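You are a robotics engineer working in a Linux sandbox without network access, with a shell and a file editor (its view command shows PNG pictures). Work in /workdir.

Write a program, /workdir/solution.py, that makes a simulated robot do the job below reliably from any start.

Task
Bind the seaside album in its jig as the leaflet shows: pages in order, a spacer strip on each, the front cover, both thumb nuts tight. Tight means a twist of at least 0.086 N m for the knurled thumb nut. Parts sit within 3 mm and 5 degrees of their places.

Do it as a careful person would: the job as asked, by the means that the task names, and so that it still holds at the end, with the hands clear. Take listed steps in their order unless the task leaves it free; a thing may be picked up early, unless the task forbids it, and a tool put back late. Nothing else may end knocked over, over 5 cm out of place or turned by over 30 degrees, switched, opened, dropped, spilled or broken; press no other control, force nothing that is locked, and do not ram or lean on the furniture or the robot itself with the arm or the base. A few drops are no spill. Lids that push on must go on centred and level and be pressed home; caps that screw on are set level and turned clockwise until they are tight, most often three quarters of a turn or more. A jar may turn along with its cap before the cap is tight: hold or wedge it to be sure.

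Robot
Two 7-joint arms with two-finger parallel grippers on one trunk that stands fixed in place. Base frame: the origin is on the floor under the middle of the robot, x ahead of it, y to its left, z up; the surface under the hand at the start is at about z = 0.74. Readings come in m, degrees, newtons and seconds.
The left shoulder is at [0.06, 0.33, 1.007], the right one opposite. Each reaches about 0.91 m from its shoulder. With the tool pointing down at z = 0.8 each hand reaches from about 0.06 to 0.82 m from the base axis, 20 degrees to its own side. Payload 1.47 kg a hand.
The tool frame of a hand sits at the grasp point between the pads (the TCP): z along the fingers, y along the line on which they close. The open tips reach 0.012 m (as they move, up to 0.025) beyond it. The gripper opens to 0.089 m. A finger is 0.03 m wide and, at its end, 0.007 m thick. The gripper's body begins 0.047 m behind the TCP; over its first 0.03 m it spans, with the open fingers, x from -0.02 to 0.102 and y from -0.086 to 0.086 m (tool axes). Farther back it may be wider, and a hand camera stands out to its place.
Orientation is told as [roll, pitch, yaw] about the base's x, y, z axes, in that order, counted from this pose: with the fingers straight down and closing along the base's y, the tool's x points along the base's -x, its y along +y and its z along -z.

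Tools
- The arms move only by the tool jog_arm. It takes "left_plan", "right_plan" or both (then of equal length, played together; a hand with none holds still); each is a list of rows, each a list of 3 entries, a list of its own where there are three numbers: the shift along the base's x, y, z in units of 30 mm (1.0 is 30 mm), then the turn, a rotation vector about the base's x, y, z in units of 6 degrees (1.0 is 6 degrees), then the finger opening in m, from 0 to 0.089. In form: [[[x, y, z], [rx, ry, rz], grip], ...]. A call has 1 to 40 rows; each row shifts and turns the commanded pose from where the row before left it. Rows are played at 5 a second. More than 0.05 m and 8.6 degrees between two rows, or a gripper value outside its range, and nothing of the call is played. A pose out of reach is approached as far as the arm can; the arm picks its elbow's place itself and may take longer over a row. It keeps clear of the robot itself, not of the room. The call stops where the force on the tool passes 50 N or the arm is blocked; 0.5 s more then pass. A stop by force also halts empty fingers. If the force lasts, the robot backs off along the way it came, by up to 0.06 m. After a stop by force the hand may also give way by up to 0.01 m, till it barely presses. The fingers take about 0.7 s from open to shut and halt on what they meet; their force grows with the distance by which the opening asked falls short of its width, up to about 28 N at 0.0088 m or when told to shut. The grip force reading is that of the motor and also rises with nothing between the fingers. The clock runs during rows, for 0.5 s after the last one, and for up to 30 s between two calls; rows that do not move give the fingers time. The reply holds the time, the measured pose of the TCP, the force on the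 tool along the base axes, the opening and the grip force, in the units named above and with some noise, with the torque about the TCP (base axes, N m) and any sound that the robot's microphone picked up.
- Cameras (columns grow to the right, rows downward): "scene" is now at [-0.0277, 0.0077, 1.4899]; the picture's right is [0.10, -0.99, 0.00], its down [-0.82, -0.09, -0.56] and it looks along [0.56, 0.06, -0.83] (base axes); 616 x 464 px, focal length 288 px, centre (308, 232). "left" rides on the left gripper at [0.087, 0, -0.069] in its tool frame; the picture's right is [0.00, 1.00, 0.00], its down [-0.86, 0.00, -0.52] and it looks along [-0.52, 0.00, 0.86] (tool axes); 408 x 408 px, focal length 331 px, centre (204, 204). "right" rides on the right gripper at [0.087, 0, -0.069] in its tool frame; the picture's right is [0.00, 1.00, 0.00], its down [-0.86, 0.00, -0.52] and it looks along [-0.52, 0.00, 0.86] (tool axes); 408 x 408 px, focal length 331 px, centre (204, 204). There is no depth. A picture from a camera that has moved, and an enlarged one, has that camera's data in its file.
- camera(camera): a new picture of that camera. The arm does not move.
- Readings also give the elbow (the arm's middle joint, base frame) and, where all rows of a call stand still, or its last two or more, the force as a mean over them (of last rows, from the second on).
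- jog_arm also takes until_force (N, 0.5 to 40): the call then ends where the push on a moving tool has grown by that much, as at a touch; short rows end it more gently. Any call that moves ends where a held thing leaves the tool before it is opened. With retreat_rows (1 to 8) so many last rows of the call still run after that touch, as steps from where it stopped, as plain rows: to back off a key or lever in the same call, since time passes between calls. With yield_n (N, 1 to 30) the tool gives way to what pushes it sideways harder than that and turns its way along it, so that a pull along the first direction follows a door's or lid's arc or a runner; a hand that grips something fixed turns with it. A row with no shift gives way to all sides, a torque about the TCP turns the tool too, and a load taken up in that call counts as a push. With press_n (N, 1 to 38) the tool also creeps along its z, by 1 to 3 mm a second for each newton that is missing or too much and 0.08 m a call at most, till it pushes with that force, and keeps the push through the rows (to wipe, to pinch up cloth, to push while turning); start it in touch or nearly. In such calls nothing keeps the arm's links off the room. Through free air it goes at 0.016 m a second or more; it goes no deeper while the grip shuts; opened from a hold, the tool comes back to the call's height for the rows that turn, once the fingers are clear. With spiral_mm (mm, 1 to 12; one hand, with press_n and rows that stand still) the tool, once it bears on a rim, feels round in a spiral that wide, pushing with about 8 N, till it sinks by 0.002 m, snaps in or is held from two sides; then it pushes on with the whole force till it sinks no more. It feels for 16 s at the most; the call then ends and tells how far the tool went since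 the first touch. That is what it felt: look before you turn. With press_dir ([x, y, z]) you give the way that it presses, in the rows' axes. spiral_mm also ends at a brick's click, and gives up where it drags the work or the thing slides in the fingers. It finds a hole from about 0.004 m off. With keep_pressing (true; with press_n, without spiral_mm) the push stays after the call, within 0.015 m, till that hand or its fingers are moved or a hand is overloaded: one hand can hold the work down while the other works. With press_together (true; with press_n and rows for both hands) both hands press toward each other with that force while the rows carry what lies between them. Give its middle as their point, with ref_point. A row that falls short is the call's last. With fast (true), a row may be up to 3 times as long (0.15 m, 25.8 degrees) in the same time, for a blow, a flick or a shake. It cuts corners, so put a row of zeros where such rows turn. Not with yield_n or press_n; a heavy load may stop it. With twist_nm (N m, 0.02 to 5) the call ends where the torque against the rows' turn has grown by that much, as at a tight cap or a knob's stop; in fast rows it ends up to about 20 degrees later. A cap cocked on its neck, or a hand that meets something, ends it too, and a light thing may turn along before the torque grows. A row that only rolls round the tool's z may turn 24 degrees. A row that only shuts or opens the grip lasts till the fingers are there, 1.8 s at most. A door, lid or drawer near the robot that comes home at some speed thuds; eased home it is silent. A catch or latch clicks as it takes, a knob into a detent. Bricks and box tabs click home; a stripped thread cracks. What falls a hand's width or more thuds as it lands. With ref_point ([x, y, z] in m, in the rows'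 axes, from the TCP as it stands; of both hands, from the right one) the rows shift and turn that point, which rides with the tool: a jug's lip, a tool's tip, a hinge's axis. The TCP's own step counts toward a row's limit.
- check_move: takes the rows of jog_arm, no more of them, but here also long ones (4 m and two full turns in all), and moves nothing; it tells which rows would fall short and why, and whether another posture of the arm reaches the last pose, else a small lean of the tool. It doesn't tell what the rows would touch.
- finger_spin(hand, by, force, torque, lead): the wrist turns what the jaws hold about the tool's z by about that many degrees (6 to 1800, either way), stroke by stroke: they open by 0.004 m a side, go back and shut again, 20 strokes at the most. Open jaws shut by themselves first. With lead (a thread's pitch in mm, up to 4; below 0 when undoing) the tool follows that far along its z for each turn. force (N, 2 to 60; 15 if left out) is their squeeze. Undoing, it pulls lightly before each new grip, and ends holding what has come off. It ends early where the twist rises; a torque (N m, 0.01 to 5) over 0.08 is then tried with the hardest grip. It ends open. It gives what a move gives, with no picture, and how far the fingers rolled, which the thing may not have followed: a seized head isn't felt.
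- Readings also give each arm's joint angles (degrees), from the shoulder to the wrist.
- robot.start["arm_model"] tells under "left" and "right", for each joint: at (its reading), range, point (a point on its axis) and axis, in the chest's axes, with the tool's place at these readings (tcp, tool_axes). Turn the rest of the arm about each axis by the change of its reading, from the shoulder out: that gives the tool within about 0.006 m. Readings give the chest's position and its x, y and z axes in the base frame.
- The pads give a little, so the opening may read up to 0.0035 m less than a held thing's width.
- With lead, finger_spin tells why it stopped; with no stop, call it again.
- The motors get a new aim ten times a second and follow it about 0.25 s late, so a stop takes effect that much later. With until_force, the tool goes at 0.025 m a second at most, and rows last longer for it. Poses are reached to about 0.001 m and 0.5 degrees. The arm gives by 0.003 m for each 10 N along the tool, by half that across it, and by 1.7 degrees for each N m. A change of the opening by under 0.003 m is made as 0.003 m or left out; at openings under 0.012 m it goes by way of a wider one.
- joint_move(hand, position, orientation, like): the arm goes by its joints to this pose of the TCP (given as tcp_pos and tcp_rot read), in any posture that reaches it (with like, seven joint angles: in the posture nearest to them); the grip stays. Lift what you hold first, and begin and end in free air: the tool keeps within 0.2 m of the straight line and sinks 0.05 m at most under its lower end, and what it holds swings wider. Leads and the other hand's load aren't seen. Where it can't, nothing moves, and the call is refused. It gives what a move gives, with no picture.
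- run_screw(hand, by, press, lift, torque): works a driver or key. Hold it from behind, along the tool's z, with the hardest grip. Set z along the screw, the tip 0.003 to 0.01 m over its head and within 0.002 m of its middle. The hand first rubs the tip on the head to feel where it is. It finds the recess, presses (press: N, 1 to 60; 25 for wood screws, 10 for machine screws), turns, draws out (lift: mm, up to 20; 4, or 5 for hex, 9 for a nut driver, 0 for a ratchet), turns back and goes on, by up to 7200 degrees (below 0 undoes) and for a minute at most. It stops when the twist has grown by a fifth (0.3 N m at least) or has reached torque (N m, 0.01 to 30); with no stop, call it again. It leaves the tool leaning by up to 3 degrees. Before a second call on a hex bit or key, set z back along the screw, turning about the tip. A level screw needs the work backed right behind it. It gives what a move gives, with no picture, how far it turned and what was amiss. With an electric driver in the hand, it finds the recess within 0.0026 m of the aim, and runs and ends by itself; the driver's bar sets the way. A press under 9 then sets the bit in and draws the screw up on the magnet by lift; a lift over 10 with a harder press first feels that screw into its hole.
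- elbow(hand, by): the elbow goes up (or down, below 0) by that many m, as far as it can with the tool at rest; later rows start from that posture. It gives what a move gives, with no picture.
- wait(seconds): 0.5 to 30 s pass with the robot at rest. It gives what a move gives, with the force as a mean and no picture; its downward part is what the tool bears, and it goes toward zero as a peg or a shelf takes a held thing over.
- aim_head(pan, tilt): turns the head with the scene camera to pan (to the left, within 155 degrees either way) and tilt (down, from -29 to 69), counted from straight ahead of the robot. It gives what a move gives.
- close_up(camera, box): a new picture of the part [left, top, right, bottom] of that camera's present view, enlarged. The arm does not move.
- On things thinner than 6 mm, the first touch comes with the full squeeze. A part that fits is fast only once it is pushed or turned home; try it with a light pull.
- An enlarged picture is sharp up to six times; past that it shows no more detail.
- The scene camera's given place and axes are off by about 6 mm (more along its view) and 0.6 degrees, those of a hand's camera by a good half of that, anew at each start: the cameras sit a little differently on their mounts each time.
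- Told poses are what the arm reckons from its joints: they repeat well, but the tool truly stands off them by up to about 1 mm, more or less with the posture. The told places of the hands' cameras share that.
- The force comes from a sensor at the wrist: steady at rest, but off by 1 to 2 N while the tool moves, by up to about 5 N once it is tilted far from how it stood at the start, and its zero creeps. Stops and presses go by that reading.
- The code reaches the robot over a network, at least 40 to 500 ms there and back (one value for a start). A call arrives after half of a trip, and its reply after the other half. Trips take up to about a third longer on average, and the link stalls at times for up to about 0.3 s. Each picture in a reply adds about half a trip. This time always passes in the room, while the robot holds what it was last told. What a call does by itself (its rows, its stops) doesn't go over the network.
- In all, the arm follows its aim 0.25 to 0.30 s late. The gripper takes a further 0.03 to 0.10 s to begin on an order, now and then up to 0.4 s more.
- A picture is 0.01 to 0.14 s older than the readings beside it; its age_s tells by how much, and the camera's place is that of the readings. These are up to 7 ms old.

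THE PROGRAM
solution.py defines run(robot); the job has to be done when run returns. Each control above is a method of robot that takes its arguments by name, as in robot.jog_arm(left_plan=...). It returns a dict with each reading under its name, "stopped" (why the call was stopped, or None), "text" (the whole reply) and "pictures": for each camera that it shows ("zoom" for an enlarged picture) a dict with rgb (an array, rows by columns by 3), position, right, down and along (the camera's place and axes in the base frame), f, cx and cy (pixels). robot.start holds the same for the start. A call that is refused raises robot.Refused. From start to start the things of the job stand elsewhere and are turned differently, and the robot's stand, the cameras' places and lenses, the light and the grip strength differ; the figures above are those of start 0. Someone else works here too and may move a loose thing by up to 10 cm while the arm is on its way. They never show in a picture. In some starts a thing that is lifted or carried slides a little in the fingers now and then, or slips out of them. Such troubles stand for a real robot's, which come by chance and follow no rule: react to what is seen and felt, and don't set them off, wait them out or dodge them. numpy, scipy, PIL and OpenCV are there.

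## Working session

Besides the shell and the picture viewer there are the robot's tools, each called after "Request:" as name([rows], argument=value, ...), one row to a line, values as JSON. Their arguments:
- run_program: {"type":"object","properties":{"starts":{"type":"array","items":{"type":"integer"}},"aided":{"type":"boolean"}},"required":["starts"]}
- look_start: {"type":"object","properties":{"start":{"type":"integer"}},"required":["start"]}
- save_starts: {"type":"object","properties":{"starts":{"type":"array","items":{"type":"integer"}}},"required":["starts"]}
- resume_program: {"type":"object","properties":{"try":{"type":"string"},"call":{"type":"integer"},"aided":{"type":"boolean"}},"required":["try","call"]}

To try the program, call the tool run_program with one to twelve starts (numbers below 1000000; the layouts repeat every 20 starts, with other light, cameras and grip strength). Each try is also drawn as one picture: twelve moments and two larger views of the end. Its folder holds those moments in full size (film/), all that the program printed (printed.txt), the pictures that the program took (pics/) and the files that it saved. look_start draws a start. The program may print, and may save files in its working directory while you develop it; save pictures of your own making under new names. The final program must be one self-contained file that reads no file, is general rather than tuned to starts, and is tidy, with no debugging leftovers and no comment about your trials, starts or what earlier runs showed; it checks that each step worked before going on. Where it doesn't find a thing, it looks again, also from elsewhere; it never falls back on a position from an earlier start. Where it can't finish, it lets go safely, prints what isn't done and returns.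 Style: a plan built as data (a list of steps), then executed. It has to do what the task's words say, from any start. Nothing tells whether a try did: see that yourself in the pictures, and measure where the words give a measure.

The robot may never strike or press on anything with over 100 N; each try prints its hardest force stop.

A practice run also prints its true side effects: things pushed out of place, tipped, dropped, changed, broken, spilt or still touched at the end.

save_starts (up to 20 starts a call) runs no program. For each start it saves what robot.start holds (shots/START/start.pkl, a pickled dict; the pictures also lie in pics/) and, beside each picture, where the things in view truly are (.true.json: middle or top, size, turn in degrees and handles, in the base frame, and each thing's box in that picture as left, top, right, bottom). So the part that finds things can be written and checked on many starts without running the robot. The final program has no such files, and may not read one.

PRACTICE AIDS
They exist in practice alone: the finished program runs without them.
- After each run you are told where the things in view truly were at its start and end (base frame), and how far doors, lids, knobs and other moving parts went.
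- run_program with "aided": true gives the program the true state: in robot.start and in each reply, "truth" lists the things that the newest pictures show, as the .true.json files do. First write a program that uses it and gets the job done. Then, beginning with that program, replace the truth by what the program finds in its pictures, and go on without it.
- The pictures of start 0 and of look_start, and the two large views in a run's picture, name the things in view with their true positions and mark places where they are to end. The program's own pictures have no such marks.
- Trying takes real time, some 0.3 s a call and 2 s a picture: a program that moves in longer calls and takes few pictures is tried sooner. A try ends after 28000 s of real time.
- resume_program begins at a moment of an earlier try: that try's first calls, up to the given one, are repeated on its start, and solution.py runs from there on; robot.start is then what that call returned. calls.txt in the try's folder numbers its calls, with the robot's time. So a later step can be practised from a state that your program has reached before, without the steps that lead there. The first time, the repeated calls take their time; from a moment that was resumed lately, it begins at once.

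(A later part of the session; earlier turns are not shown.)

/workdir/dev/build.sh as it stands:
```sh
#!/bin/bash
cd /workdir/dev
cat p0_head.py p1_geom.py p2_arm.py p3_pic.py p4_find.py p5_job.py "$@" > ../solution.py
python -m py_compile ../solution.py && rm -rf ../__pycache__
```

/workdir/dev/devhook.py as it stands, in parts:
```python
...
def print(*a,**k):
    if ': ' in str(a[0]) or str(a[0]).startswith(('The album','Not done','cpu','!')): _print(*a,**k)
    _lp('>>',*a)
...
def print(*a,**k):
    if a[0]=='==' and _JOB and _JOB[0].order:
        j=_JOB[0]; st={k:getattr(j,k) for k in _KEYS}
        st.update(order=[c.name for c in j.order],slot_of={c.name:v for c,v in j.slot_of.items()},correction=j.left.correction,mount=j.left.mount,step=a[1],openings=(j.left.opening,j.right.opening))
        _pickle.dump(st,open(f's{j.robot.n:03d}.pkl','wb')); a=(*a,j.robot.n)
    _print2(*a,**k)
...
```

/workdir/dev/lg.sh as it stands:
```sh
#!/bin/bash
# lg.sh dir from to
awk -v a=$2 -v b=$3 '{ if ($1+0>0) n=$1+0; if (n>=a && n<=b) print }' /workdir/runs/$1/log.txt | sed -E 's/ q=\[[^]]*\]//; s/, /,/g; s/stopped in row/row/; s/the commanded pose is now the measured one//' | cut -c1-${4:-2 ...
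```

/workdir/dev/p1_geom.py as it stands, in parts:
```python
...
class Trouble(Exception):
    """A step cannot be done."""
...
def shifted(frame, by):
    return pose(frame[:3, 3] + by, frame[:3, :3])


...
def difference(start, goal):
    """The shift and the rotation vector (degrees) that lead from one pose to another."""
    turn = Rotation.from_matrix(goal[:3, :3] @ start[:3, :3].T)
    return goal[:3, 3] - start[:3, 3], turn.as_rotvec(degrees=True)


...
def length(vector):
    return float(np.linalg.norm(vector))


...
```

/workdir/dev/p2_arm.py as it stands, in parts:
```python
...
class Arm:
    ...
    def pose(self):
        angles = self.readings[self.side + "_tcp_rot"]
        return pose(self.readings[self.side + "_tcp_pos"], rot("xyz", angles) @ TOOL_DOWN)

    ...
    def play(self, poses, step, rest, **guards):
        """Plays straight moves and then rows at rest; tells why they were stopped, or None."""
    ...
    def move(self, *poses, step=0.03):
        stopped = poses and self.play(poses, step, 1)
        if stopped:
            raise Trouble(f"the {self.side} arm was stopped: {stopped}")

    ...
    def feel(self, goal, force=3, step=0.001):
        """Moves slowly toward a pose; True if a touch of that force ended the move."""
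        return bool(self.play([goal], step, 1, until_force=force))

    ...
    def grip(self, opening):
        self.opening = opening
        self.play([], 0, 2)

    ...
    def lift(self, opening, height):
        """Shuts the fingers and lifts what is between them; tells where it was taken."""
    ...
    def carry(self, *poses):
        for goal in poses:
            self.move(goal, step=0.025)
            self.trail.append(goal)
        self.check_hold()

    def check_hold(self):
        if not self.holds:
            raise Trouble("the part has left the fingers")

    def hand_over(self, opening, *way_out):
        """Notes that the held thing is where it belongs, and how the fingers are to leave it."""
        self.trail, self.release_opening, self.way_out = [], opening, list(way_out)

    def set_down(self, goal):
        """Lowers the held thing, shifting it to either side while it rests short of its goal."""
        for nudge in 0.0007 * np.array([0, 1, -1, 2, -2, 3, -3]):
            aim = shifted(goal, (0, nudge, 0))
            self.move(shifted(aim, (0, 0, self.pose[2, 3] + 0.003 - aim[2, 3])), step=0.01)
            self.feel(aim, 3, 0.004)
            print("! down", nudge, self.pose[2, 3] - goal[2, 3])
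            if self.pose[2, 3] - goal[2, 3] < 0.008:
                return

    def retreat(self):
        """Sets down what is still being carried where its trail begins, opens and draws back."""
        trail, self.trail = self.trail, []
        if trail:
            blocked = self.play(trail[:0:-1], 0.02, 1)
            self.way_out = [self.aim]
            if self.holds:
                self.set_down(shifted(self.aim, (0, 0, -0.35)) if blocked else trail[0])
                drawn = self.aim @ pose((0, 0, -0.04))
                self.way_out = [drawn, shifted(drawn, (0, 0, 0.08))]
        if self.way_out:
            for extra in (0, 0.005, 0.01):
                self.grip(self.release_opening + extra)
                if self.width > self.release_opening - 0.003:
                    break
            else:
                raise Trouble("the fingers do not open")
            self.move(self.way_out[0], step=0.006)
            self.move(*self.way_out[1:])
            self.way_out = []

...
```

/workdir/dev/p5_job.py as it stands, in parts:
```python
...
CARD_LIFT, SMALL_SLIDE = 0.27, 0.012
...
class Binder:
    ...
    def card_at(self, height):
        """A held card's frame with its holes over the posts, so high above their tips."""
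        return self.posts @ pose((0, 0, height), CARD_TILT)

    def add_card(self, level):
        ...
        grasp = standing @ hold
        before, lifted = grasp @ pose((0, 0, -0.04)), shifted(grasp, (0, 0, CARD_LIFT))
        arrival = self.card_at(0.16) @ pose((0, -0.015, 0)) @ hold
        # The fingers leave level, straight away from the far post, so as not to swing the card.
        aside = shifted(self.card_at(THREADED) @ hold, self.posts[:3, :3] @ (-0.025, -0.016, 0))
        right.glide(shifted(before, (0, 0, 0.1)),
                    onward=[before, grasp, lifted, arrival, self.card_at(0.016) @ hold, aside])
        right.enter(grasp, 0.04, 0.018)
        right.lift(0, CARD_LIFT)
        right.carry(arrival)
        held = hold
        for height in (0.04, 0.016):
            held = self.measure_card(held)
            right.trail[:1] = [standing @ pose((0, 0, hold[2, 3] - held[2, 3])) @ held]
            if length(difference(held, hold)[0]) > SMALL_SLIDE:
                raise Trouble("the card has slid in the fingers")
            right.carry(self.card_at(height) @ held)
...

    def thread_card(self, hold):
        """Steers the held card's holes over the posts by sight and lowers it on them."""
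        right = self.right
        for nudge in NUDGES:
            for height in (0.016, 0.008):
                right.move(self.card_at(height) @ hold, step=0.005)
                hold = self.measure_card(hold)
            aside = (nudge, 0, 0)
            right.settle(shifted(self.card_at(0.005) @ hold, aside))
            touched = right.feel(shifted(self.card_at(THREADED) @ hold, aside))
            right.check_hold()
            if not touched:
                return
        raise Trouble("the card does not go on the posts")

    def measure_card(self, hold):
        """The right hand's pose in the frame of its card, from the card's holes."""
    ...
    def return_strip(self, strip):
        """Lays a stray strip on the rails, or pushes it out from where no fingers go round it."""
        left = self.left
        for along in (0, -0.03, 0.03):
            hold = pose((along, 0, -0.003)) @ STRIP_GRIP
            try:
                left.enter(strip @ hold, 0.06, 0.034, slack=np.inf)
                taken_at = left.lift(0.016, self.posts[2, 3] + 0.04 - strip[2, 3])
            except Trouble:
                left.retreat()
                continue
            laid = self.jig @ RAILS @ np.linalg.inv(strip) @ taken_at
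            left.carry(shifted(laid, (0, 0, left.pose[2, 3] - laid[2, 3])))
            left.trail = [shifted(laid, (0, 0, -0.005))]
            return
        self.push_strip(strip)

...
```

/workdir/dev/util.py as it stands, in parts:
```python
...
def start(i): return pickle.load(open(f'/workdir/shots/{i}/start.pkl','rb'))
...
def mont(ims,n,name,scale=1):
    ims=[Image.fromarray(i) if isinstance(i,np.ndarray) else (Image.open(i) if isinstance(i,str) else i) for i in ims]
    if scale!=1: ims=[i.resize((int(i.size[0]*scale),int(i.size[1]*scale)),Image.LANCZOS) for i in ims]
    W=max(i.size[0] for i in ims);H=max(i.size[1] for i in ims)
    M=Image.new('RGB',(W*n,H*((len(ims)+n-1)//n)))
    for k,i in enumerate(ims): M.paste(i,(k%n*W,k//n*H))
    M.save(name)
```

Request:
run_program(starts=[3006,3010])

```text
start 3006: the program ran to its end; ended at 471 s after 271 calls; force stops 0; side effects: none; picture: runs/034_start3006/film.png
truly, at the start (base frame, m): whale album page middle [0.4, -0.14, 0.825], turned 90.0 degrees; spacer strip middle [0.42, 0.22, 0.762], turned -90.0 degrees; seahorse album page middle [0.4, -0.052, 0.825], turned 90.0 degrees; spacer strip middle [0.42, 0.272, 0.762], turned -90.0 degrees; octopus album page middle [0.4, -0.184, 0.825], turned 90.0 degrees; spacer strip middle [0.42, 0.324, 0.762], turned -90.0 degrees; compass album page middle [0.4, -0.096, 0.825], turned 90.0 degrees; spacer strip middle [0.42, 0.376, 0.762], turned -90.0 degrees; album front cover middle [0.4, -0.231, 0.828], turned -3.0 degrees; knurled thumb nut middle [0.295, 0.24, 0.755], turned 90.0 degrees; knurled thumb nut middle [0.295, 0.32, 0.755], turned 90.0 degrees; album back cover middle [0.4, 0.08, 0.792], turned -90.0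 degrees; album project board middle [0.38, 0.08, 0.76], turned -90.0 degrees; album leaflet middle [0.661, 0.046, 0.873], turned -88.0 degrees
truly, at the end (base frame, m): whale album page middle [0.397, 0.08, 0.781], turned -91.0 degrees; spacer strip middle [0.399, 0.146, 0.782], turned -91.0 degrees; seahorse album page middle [0.375, -0.002, 0.783], turned 115.0 degrees; spacer strip middle [0.42, 0.272, 0.762], turned -90.0 degrees; octopus album page middle [0.4, -0.183, 0.825], turned 90.0 degrees; spacer strip middle [0.42, 0.324, 0.762], turned -90.0 degrees; compass album page middle [0.4, -0.095, 0.825], turned 90.0 degrees; spacer strip middle [0.42, 0.376, 0.762], turned -90.0 degrees; album front cover middle [0.4, -0.231, 0.828], turned -2.0 degrees; knurled thumb nut middle [0.295, 0.24, 0.755], turned 90.0 degrees; knurled thumb nut middle [0.295, 0.32, 0.755], turned 90.0 degrees; cotton cloth middle [0.548, 0.619, 0.759], its own corners [[0.619, 0.731, 0.755], [0.523, 0.695, 0.741], [0.414, 0.687, 0.741], [0.594, 0.513, 0.741]], 31% lying open; album back cover middle [0.399, 0.08, 0.792], turned -90.0 degrees; album project board middle [0.38, 0.08, 0.76], turned -90.0 degrees
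page 1: the card has slid in the fingers
! down 0.0 0.021023232414802084
! down 0.0007 0.021023232414802084
! down -0.0007 0.020923232414801984
! down 0.0014 0.020923232414801984
! down -0.0014 0.021123232414802073
! down 0.0021 0.010723232414801998
! down -0.0021 0.010723232414801998
page 2: the card has slid in the fingers
! down 0.0 0.020794464517160716
! down 0.0007 0.020794464517160716
! down -0.0007 0.020694464517160727
! down 0.0014 0.020994464517160694
! down -0.0014 0.020694464517160727
! down 0.0021 0.020694464517160727
! down -0.0021 0.020494464517160638
page 2: the fingers shut on nothing
page 2: the fingers shut on nothing
page 2: the fingers shut on nothing
page 2: the fingers shut on nothing
page 2: the fingers shut on nothing
Not done: page 2, seating page 2, strip 2, seating strip 2, page 3, seating page 3, strip 3, seating strip 3, page 4, seating page 4, strip 4, seating strip 4, the front cover, seating the front cover
cpu 16.1

start 3010: the program ran to its end; ended at 544 s after 304 calls; force stops 0; side effects: none; picture: runs/034_start3010/film.png
truly, at the start (base frame, m): whale album page middle [0.65, -0.19, 0.825], turned 90.0 degrees; spacer strip middle [0.67, 0.17, 0.762], turned -90.0 degrees; seahorse album page middle [0.65, -0.102, 0.825], turned 90.0 degrees; spacer strip middle [0.67, 0.222, 0.762], turned -90.0 degrees; octopus album page middle [0.65, -0.234, 0.825], turned 90.0 degrees; spacer strip middle [0.67, 0.274, 0.762], turned -90.0 degrees; compass album page middle [0.65, -0.146, 0.825], turned 90.0 degrees; spacer strip middle [0.67, 0.326, 0.762], turned -90.0 degrees; album front cover middle [0.65, -0.279, 0.828], turned 90.0 degrees; knurled thumb nut middle [0.563, 0.184, 0.755], turned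 -48.0 degrees; knurled thumb nut middle [0.545, 0.27, 0.755], turned 90.0 degrees
truly, at the end (base frame, m): whale album page middle [0.648, 0.03, 0.78], turned -91.0 degrees; spacer strip middle [0.65, 0.096, 0.781], turned -90.0 degrees; seahorse album page middle [0.645, -0.027, 0.785], turned 92.0 degrees; spacer strip middle [0.67, 0.222, 0.762], turned -90.0 degrees; octopus album page middle [0.65, -0.233, 0.825], turned 90.0 degrees; spacer strip middle [0.67, 0.274, 0.762], turned -90.0 degrees; compass album page middle [0.65, -0.145, 0.825], turned 90.0 degrees; spacer strip middle [0.67, 0.326, 0.762], turned -90.0 degrees; album front cover middle [0.65, -0.279, 0.828], turned 90.0 degrees; knurled thumb nut middle [0.563, 0.184, 0.755], turned -48.0 degrees; cotton cloth middle [0.798, 0.569, 0.759], its own corners [[0.869, 0.681, 0.755], [0.773, 0.645, 0.741], [0.664, 0.637, 0.741], [0.844, 0.463, 0.741]], 31% lying open; album back cover middle [0.65, 0.03, 0.792], turned -90.0 degrees; album project board middle [0.63, 0.03, 0.76], turned -90.0 degrees
page 1: the card has slid in the fingers
! down 0.0 0.0200907492524941
! down 0.0007 0.02019074925249409
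! down -0.0007 0.01999074925249411
! down 0.0014 0.01999074925249411
! down -0.0014 0.02019074925249409
! down 0.0021 0.02019074925249409
! down -0.0021 0.020790749252494023
page 1: the fingers do not go round the part
page 1: the fingers shut on nothing
page 2: the card has slid in the fingers
! down 0.0 0.019962358898621857
! down 0.0007 0.020062358898621846
! down -0.0007 0.020062358898621846
! down 0.0014 0.020062358898621846
! down -0.0014 0.01966235889862189
! down 0.0021 0.020062358898621846
! down -0.0021 0.020062358898621846
page 2: the fingers shut on nothing
page 2: the fingers shut on nothing
page 2: the fingers shut on nothing
page 2: the fingers shut on nothing
page 2: the fingers shut on nothing
Not done: page 2, seating page 2, strip 2, seating strip 2, page 3, seating page 3, strip 3, seating strip 3, page 4, seating page 4, strip 4, seating strip 4, the front cover, seating the front cover
cpu 17.3
```

```bash
cd /workdir/dev; cat > ed.py <<'EOF'
def sub(f,a,b):
    s=open(f).read(); assert s.count(a)==1,(f,a,s.count(a)); open(f,'w').write(s.replace(a,b))
def between(f,a,b,new):
    s=open(f).read(); i=s.index(a); j=s.index(b,i); open(f,'w').write(s[:i]+new+s[j:])
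EOF
python - <<'EOF'
from ed import *
between('p2_arm.py','    def set_down(self, goal):','        if self.way_out:\n            for extra','''    def set_down(self):
        """Goes back along the trail and lowers the held thing where it begins, till it touches."""
        (start, *trail), self.trail = self.trail, []
        blocked = self.play(trail[::-1], 0.02, 1)
        self.way_out = [self.aim]
        if self.holds:
            if not blocked:
                self.move(shifted(start, (0, 0, self.aim[2, 3] - start[2, 3])), step=0.02)
            self.feel(shifted(self.aim, (0, 0, start[2, 3] - 0.01 - self.aim[2, 3])), 3, 0.004)
            drawn = self.aim @ pose((0, 0, -0.04))
            self.way_out = [drawn, shifted(drawn, (0, 0, 0.08))]

    def retreat(self):
        """Sets down what is still being carried, opens the fingers and draws them back."""
        if self.trail:
            self.set_down()
''')
between('p5_job.py','        right.lift(0, CARD_LIFT)','    def thread_card(','''        # A card does not find its slot again; for a new grip it is stood on the mat beside it.
        resting = shifted(standing, (self.slots[0] - self.slots[1])[:3, 3] / 2)
        for tries_left in reversed(range(4)):
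            try:
                self.bring_card(hold, arrival, resting)
                break
            except Trouble as trouble:
                if not (tries_left and right.holds and right.trail):
                    raise
                print(f"{card.name}: {trouble}; gripping it anew")
                right.set_down()
                right.check_hold()
                right.grip(0.009)
                right.feel(resting @ hold, 4, 0.004)
        right.hand_over(0.015, aside, shifted(aside, (0, 0, 0.1)), shifted(grasp, (0, 0, 0.18)))
        right.retreat()

    def bring_card(self, hold, arrival, resting):
        """Lifts the card between the fingers on to the posts, watching how it lies in them."""
        right, held = self.right, hold
        right.lift(0, CARD_LIFT)
        right.trail[0] = resting @ hold
        right.carry(arrival)
        for height in (0.04, 0.016):
            held = self.measure_card(held)
            right.trail[0] = resting @ held
            if length(difference(held, hold)[0]) > SMALL_SLIDE:
                raise Trouble("it has slid in the fingers")
            right.carry(self.card_at(height) @ held)
        self.thread_card(held)

''')
sub('p5_job.py','''            left.carry(shifted(laid, (0, 0, left.pose[2, 3] - laid[2, 3])))
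            left.trail = [shifted(laid, (0, 0, -0.005))]
            return
''','''            left.trail[0] = laid
            return
''')
EOF
cat > h_slide.py <<'EOF'

_enter=Arm.enter; _n=[0]
def _fake(s,grasp,back,opening,**k):
    if s.side=='right':
        up=[.06,.03,.085,.018,.045][_n[0]%5]; _n[0]+=1
        grasp=shifted(grasp,(0,0,up))
    _enter(s,grasp,back,opening,**k)
Arm.enter=_fake
_lift=Arm.lift
def _l2(s,opening,height):
    if s.side=='right': height=min(height,1.08-s.pose[2,3])
    return _lift(s,opening,height)
Arm.lift=_l2
LAST='seating the front cover'
EOF
./build.sh devhook.py h_slide.py
```

```text
(no output)
```

Request:
run_program(starts=[3006,3010])

```text
start 3006: the program ran to its end; ended at 141 s after 92 calls; force stops 0; side effects: none; picture: runs/035_start3006/film.png
truly, at the start (base frame, m): whale album page middle [0.4, -0.14, 0.825], turned 90.0 degrees; spacer strip middle [0.42, 0.22, 0.762], turned -90.0 degrees; seahorse album page middle [0.4, -0.052, 0.825], turned 90.0 degrees; spacer strip middle [0.42, 0.272, 0.762], turned -90.0 degrees; octopus album page middle [0.4, -0.184, 0.825], turned 90.0 degrees; spacer strip middle [0.42, 0.324, 0.762], turned -90.0 degrees; compass album page middle [0.4, -0.096, 0.825], turned 90.0 degrees; spacer strip middle [0.42, 0.376, 0.762], turned -90.0 degrees; album front cover middle [0.4, -0.231, 0.828], turned -3.0 degrees; knurled thumb nut middle [0.295, 0.24, 0.755], turned 90.0 degrees; knurled thumb nut middle [0.295, 0.32, 0.755], turned 90.0 degrees; album back cover middle [0.4, 0.08, 0.792], turned -90.0 degrees; album project board middle [0.38, 0.08, 0.76], turned -90.0 degrees; album leaflet middle [0.661, 0.046, 0.873], turned -88.0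 degrees
truly, at the end (base frame, m): whale album page middle [0.368, -0.077, 0.903], turned 63.0 degrees; spacer strip middle [0.42, 0.22, 0.762], turned -90.0 degrees; seahorse album page middle [0.4, -0.051, 0.825], turned 90.0 degrees; spacer strip middle [0.42, 0.272, 0.762], turned -90.0 degrees; octopus album page middle [0.4, -0.184, 0.825], turned 90.0 degrees; spacer strip middle [0.42, 0.324, 0.762], turned -90.0 degrees; compass album page middle [0.4, -0.099, 0.825], turned -90.0 degrees; spacer strip middle [0.42, 0.376, 0.762], turned -90.0 degrees; album front cover middle [0.4, -0.231, 0.828], turned -3.0 degrees; knurled thumb nut middle [0.295, 0.24, 0.755], turned 90.0 degrees; knurled thumb nut middle [0.295, 0.32, 0.755], turned 90.0 degrees; cotton cloth middle [0.548, 0.619, 0.759], its own corners [[0.619, 0.731, 0.755], [0.523, 0.695, 0.741], [0.414, 0.687, 0.741], [0.594, 0.513, 0.741]], 31% lying open; album back cover middle [0.4, 0.08, 0.792], turned -90.0 degrees; album project board middle [0.38, 0.08, 0.76], turned -90.0 degrees
page 1: the right arm was stopped: stopped in row 8 (right hand): the held thing left the tool; the commanded pose is now the measured one
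page 1: the rack's slots do not show
page 1: the rack's slots do not show
page 1: the rack's slots do not show
page 1: the rack's slots do not show
page 1: the rack's slots do not show
Not done: page 1, seating page 1, strip 1, seating strip 1, page 2, seating page 2, strip 2, seating strip 2, page 3, seating page 3, strip 3, seating strip 3, page 4, seating page 4, strip 4, seating strip 4, the front cover, seating the front cover
cpu 8.5

start 3010: the program ran to its end; ended at 784 s after 396 calls; force stops 0; side effects: none; picture: runs/035_start3010/film.png
truly, at the start (base frame, m): whale album page middle [0.65, -0.19, 0.825], turned 90.0 degrees; spacer strip middle [0.67, 0.17, 0.762], turned -90.0 degrees; seahorse album page middle [0.65, -0.102, 0.825], turned 90.0 degrees; spacer strip middle [0.67, 0.222, 0.762], turned -90.0 degrees; octopus album page middle [0.65, -0.234, 0.825], turned 90.0 degrees; spacer strip middle [0.67, 0.274, 0.762], turned -90.0 degrees; compass album page middle [0.65, -0.146, 0.825], turned 90.0 degrees; spacer strip middle [0.67, 0.326, 0.762], turned -90.0 degrees; album front cover middle [0.65, -0.279, 0.828], turned 90.0 degrees; knurled thumb nut middle [0.563, 0.184, 0.755], turned -48.0 degrees; knurled thumb nut middle [0.545, 0.27, 0.755], turned 90.0 degrees
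truly, at the end (base frame, m): spacer strip middle [0.65, 0.097, 0.781], turned -90.0 degrees; seahorse album page middle [0.65, 0.03, 0.785], turned -90.0 degrees; spacer strip middle [0.65, 0.097, 0.786], turned -90.0 degrees; octopus album page middle [0.651, 0.031, 0.79], turned -90.0 degrees; spacer strip middle [0.65, 0.097, 0.796], turned -90.0 degrees; album front cover middle [0.65, 0.031, 0.798], turned -90.0 degrees; knurled thumb nut middle [0.563, 0.184, 0.755], turned -48.0 degrees; knurled thumb nut middle [0.545, 0.27, 0.755], turned 90.0 degrees; album back cover middle [0.65, 0.031, 0.792], turned -90.0 degrees; album project board middle [0.63, 0.03, 0.76], turned -90.0 degrees; album leaflet middle [0.911, 0.02, 0.873], turned -90.0 degrees
whale page: it has slid in the fingers; gripping it anew
! rubbing 0.01870000000000005
seahorse page: it has slid in the fingers; gripping it anew
octopus page: it has slid in the fingers; gripping it anew
compass page: it has slid in the fingers; gripping it anew
front cover: it has slid in the fingers; gripping it anew
! rubbing 0.0041999999999999815
The album is bound; its nuts bore twists of 0.000 and 0.000 N m.
cpu 17.0
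```

```bash
cd /workdir/dev; ./lg.sh 035_start3006 33 52 175 | grep -v '^>> \(cards\|slots\)'; grep -n "jog_a r" /workdir/runs/034_start3006/log.txt | sed -n 1,9p | cut -c1-150; python -c "
from util import *
import glob
f=sorted(glob.glob('/workdir/runs/035_start3006/p0*.png'))
print(f[14:20])
g=sorted(glob.glob('/workdir/runs/035_start3006/film/*'))
mont([g[-1],[x for x in f if int(x[-7:-4])>50][0]],2,'/workdir/view/a.png',1)"
```

```text
33 joint r t=53.5 p=[0.4743,-0.1172,1.4364] r=[-147.6,52.3,73.0] F=[-0.5,-0.9,1.0] T=[-0.18,0.16,0.01] w=0.0888 g=0.1 dq=1   
34 joint r t=55.7 p=[0.5422,-0.2064,1.241] r=[-87.2,-27.5,87.6] F=[-0.3,-1.2,0.3] T=[-0.03,0.03,0.15] w=0.0888 g=0.1 dq=4   
35 joint r t=58.1 p=[0.3153,-0.1436,0.9468] r=[0.1,-24.0,-0.2] F=[-0.1,-0.5,-0.3] T=[0.06,-0.01,0.04] w=0.0888 g=0.0 dq=4   
36 jog_a r t=59.7 p=[0.3154,-0.1437,0.9469] r=[0.1,-23.9,-0.2] F=[0.0,-0.5,-0.1] T=[0.06,0.0,0.02] w=0.018 g=0.1   
37 jog_a r t=60.9 p=[0.3155,-0.1442,0.9063] r=[-0.1,-23.9,-0.2] F=[-0.1,-0.3,0.1] T=[0.04,-0.02,0.02] w=0.018 g=0.1   
38 jog_a r t=64.5 p=[0.3331,-0.1437,0.8708] r=[-0.1,-23.9,-0.2] F=[-0.2,-0.4,0.0] T=[0.05,-0.02,0.03] w=0.018 g=0.1 {'until_force': 3.5}  
39 jog_a r t=65.9 p=[0.3331,-0.1436,0.8708] r=[0.1,-23.9,-0.2] F=[0.1,0.5,0.3] T=[0.08,0.04,0.03] w=0.002 g=15.8   
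40 jog_a r t=67.5 p=[0.3328,-0.1438,0.8854] r=[0.1,-23.8,-0.2] F=[-0.4,0.1,-0.4] T=[0.14,0.03,0.05] w=0.002 g=15.9 {'until_force': 15}  
41 jog_a r t=69.9 p=[0.3321,-0.1445,1.0801] r=[-0.1,-23.8,-0.2] F=[0.1,-0.2,-0.5] T=[0.03,0.02,0.01] w=0.002 g=15.9   
42 jog_a r t=72.1 p=[0.3334,0.0195,1.0105] r=[58.1,-13.3,-20.4] F=[-0.6,-0.1,0.6] T=[-0.05,0.01,-0.08] w=0.0 g=15.8  STOP row 8 (right hand): the held thing left the tool;  
>> page 1: the right arm was stopped: row 8 (right hand): the held thing left the tool; 
43 jog_a r t=74.7 p=[0.3331,-0.1436,1.0803] r=[0.4,-23.8,-0.1] F=[-0.1,-0.3,0.0] T=[0.05,-0.01,0.01] w=0.0 g=15.6   
44 jog_a r t=75.9 p=[0.333,-0.1434,1.0803] r=[-0.1,-23.9,0.1] F=[0.1,-0.1,0.0] T=[0.03,0.01,0.0] w=0.018 g=0.0   
45 jog_a r t=76.9 p=[0.333,-0.1434,1.0803] r=[-0.1,-23.9,0.1] F=[0.0,-0.2,-0.1] T=[0.04,-0.01,0.01] w=0.018 g=0.1   
46 jog_a l t=78.9 p=[0.3997,0.2092,0.8736] r=[0.3,35.4,89.7] F=[-0.5,0.2,-0.2] T=[-0.04,-0.07,0.04] w=0.088 g=0.1   
47 close_up left [112,74,288,250]
>> posts [0.0121 0.9905 0.0486 0.9738]
>> top [132.8257 146.8257 210.455 ] [137.1086 151.2253 216.476 ] 0.0030397624 (array(229.3281,dtype=float32),array(0.3666,dtype=float32))
>> == page 1 47
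48 joint r t=81.2 p=[0.3483,-0.3811,1.0482] r=[0.2,-23.9,-0.3] F=[0.0,0.0,-0.3] T=[0.0,0.01,-0.01] w=0.018 g=0.0 dq=0   
49 joint l t=83.7 p=[0.3154,-0.0581,1.1972] r=[105.4,42.0,173.2] F=[0.2,-0.6,-0.2] T=[-0.09,0.02,-0.07] w=0.088 g=0.1 dq=1   
50 joint l t=86.0 p=[0.3086,-0.1828,1.0006] r=[-12.9,53.6,97.5] F=[0.0,-0.6,0.0] T=[0.07,-0.03,0.06] w=0.088 g=0.1 dq=4   
51 joint l t=88.0 p=[0.2954,-0.1508,0.9639] r=[0.2,31.0,-179.9] F=[-0.4,-0.5,-0.7] T=[0.08,-0.12,0.09] w=0.088 g=0.0 dq=2   
52 close_up left [59,58,347,346]
47:36 jog_a r t=57.6 p=[0.3162, -0.1447, 0.9467] r=[0.2, -24.0, -0.1] F=[-0.2, -0.5, -0.2] T=[0.07, -0.04, 0.04] w=0.0184 g=0.1 q=[93, -17, -31, 42, 1
48:37 jog_a r t=58.8 p=[0.3158, -0.145, 0.9073] r=[-0.4, -23.6, 0.6] F=[0.0, -0.8, 0.0] T=[0.13, -0.01, 0.04] w=0.0184 g=0.0 q=[92, -12, -31, 38, 139,
49:38 jog_a r t=62.4 p=[0.3326, -0.1443, 0.8709] r=[-0.4, -23.6, 0.6] F=[-0.2, -0.5, 0.0] T=[0.06, -0.02, 0.02] w=0.0184 g=0.1 q=[90, -5, -33, 37, 138
50:39 jog_a r t=63.8 p=[0.3327, -0.144, 0.8708] r=[-0.1, -23.6, 0.5] F=[0.2, 0.9, -0.1] T=[0.22, 0.01, 0.03] w=0.002 g=16.0 q=[90, -5, -33, 37, 138, -
51:40 jog_a r t=65.4 p=[0.3325, -0.144, 0.8861] r=[-0.1, -23.6, 0.5] F=[0.0, 0.6, -0.6] T=[0.18, 0.05, 0.04] w=0.002 g=16.5 q=[90, -8, -33, 38, 140, -
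52:41 jog_a r t=67.8 p=[0.3327, -0.1445, 1.0797] r=[-0.3, -23.1, 0.7] F=[-0.1, -0.3, -0.8] T=[0.05, -0.02, 0.01] w=0.002 g=15.8 q=[95, -19, -34, 64, 1
53:42 jog_a r t=70.7 p=[0.3326, 0.0796, 0.984] r=[78.0, -5.7, -23.0] F=[-0.5, -0.1, 0.6] T=[-0.16, 0.08, -0.09] w=0.002 g=16.0 q=[77, -16, -24, 29, 16
58:45 jog_a r t=74.8 p=[0.3327, -0.1438, 1.0818] r=[-0.2, -23.1, 1.0] F=[0.0, -0.3, -0.5] T=[0.05, 0.03, 0.02] w=0.002 g=16.0 q=[99, -20, -37, 65, 146
59:46 jog_a r t=75.8 p=[0.3317, -0.145, 1.0845] r=[-0.2, -23.1, 0.4] F=[0.1, -0.5, -0.4] T=[0.08, 0.04, 0.03] w=0.002 g=16.5 q=[99, -20, -36, 65, 146,
['/workdir/runs/035_start3006/p054.png', '/workdir/runs/035_start3006/p056.png', '/workdir/runs/035_start3006/p058.png', '/workdir/runs/035_start3006/p060.png', '/workdir/runs/035_start3006/p062.png', '/workdir/runs/035_start3006/p064.png']
```

View /workdir/view/a.png

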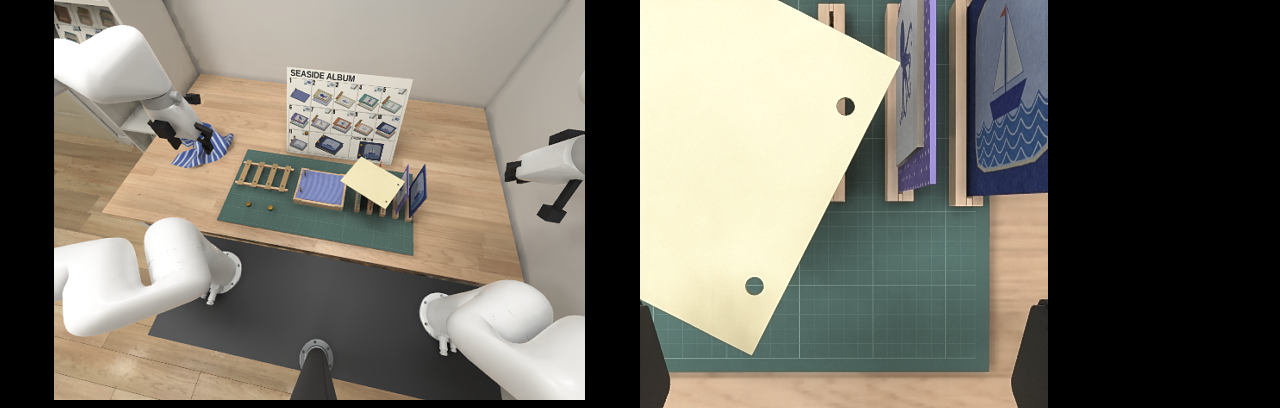

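```bash
cd /workdir/dev; ./build.sh devhook.py
```

```text
(no output)
```

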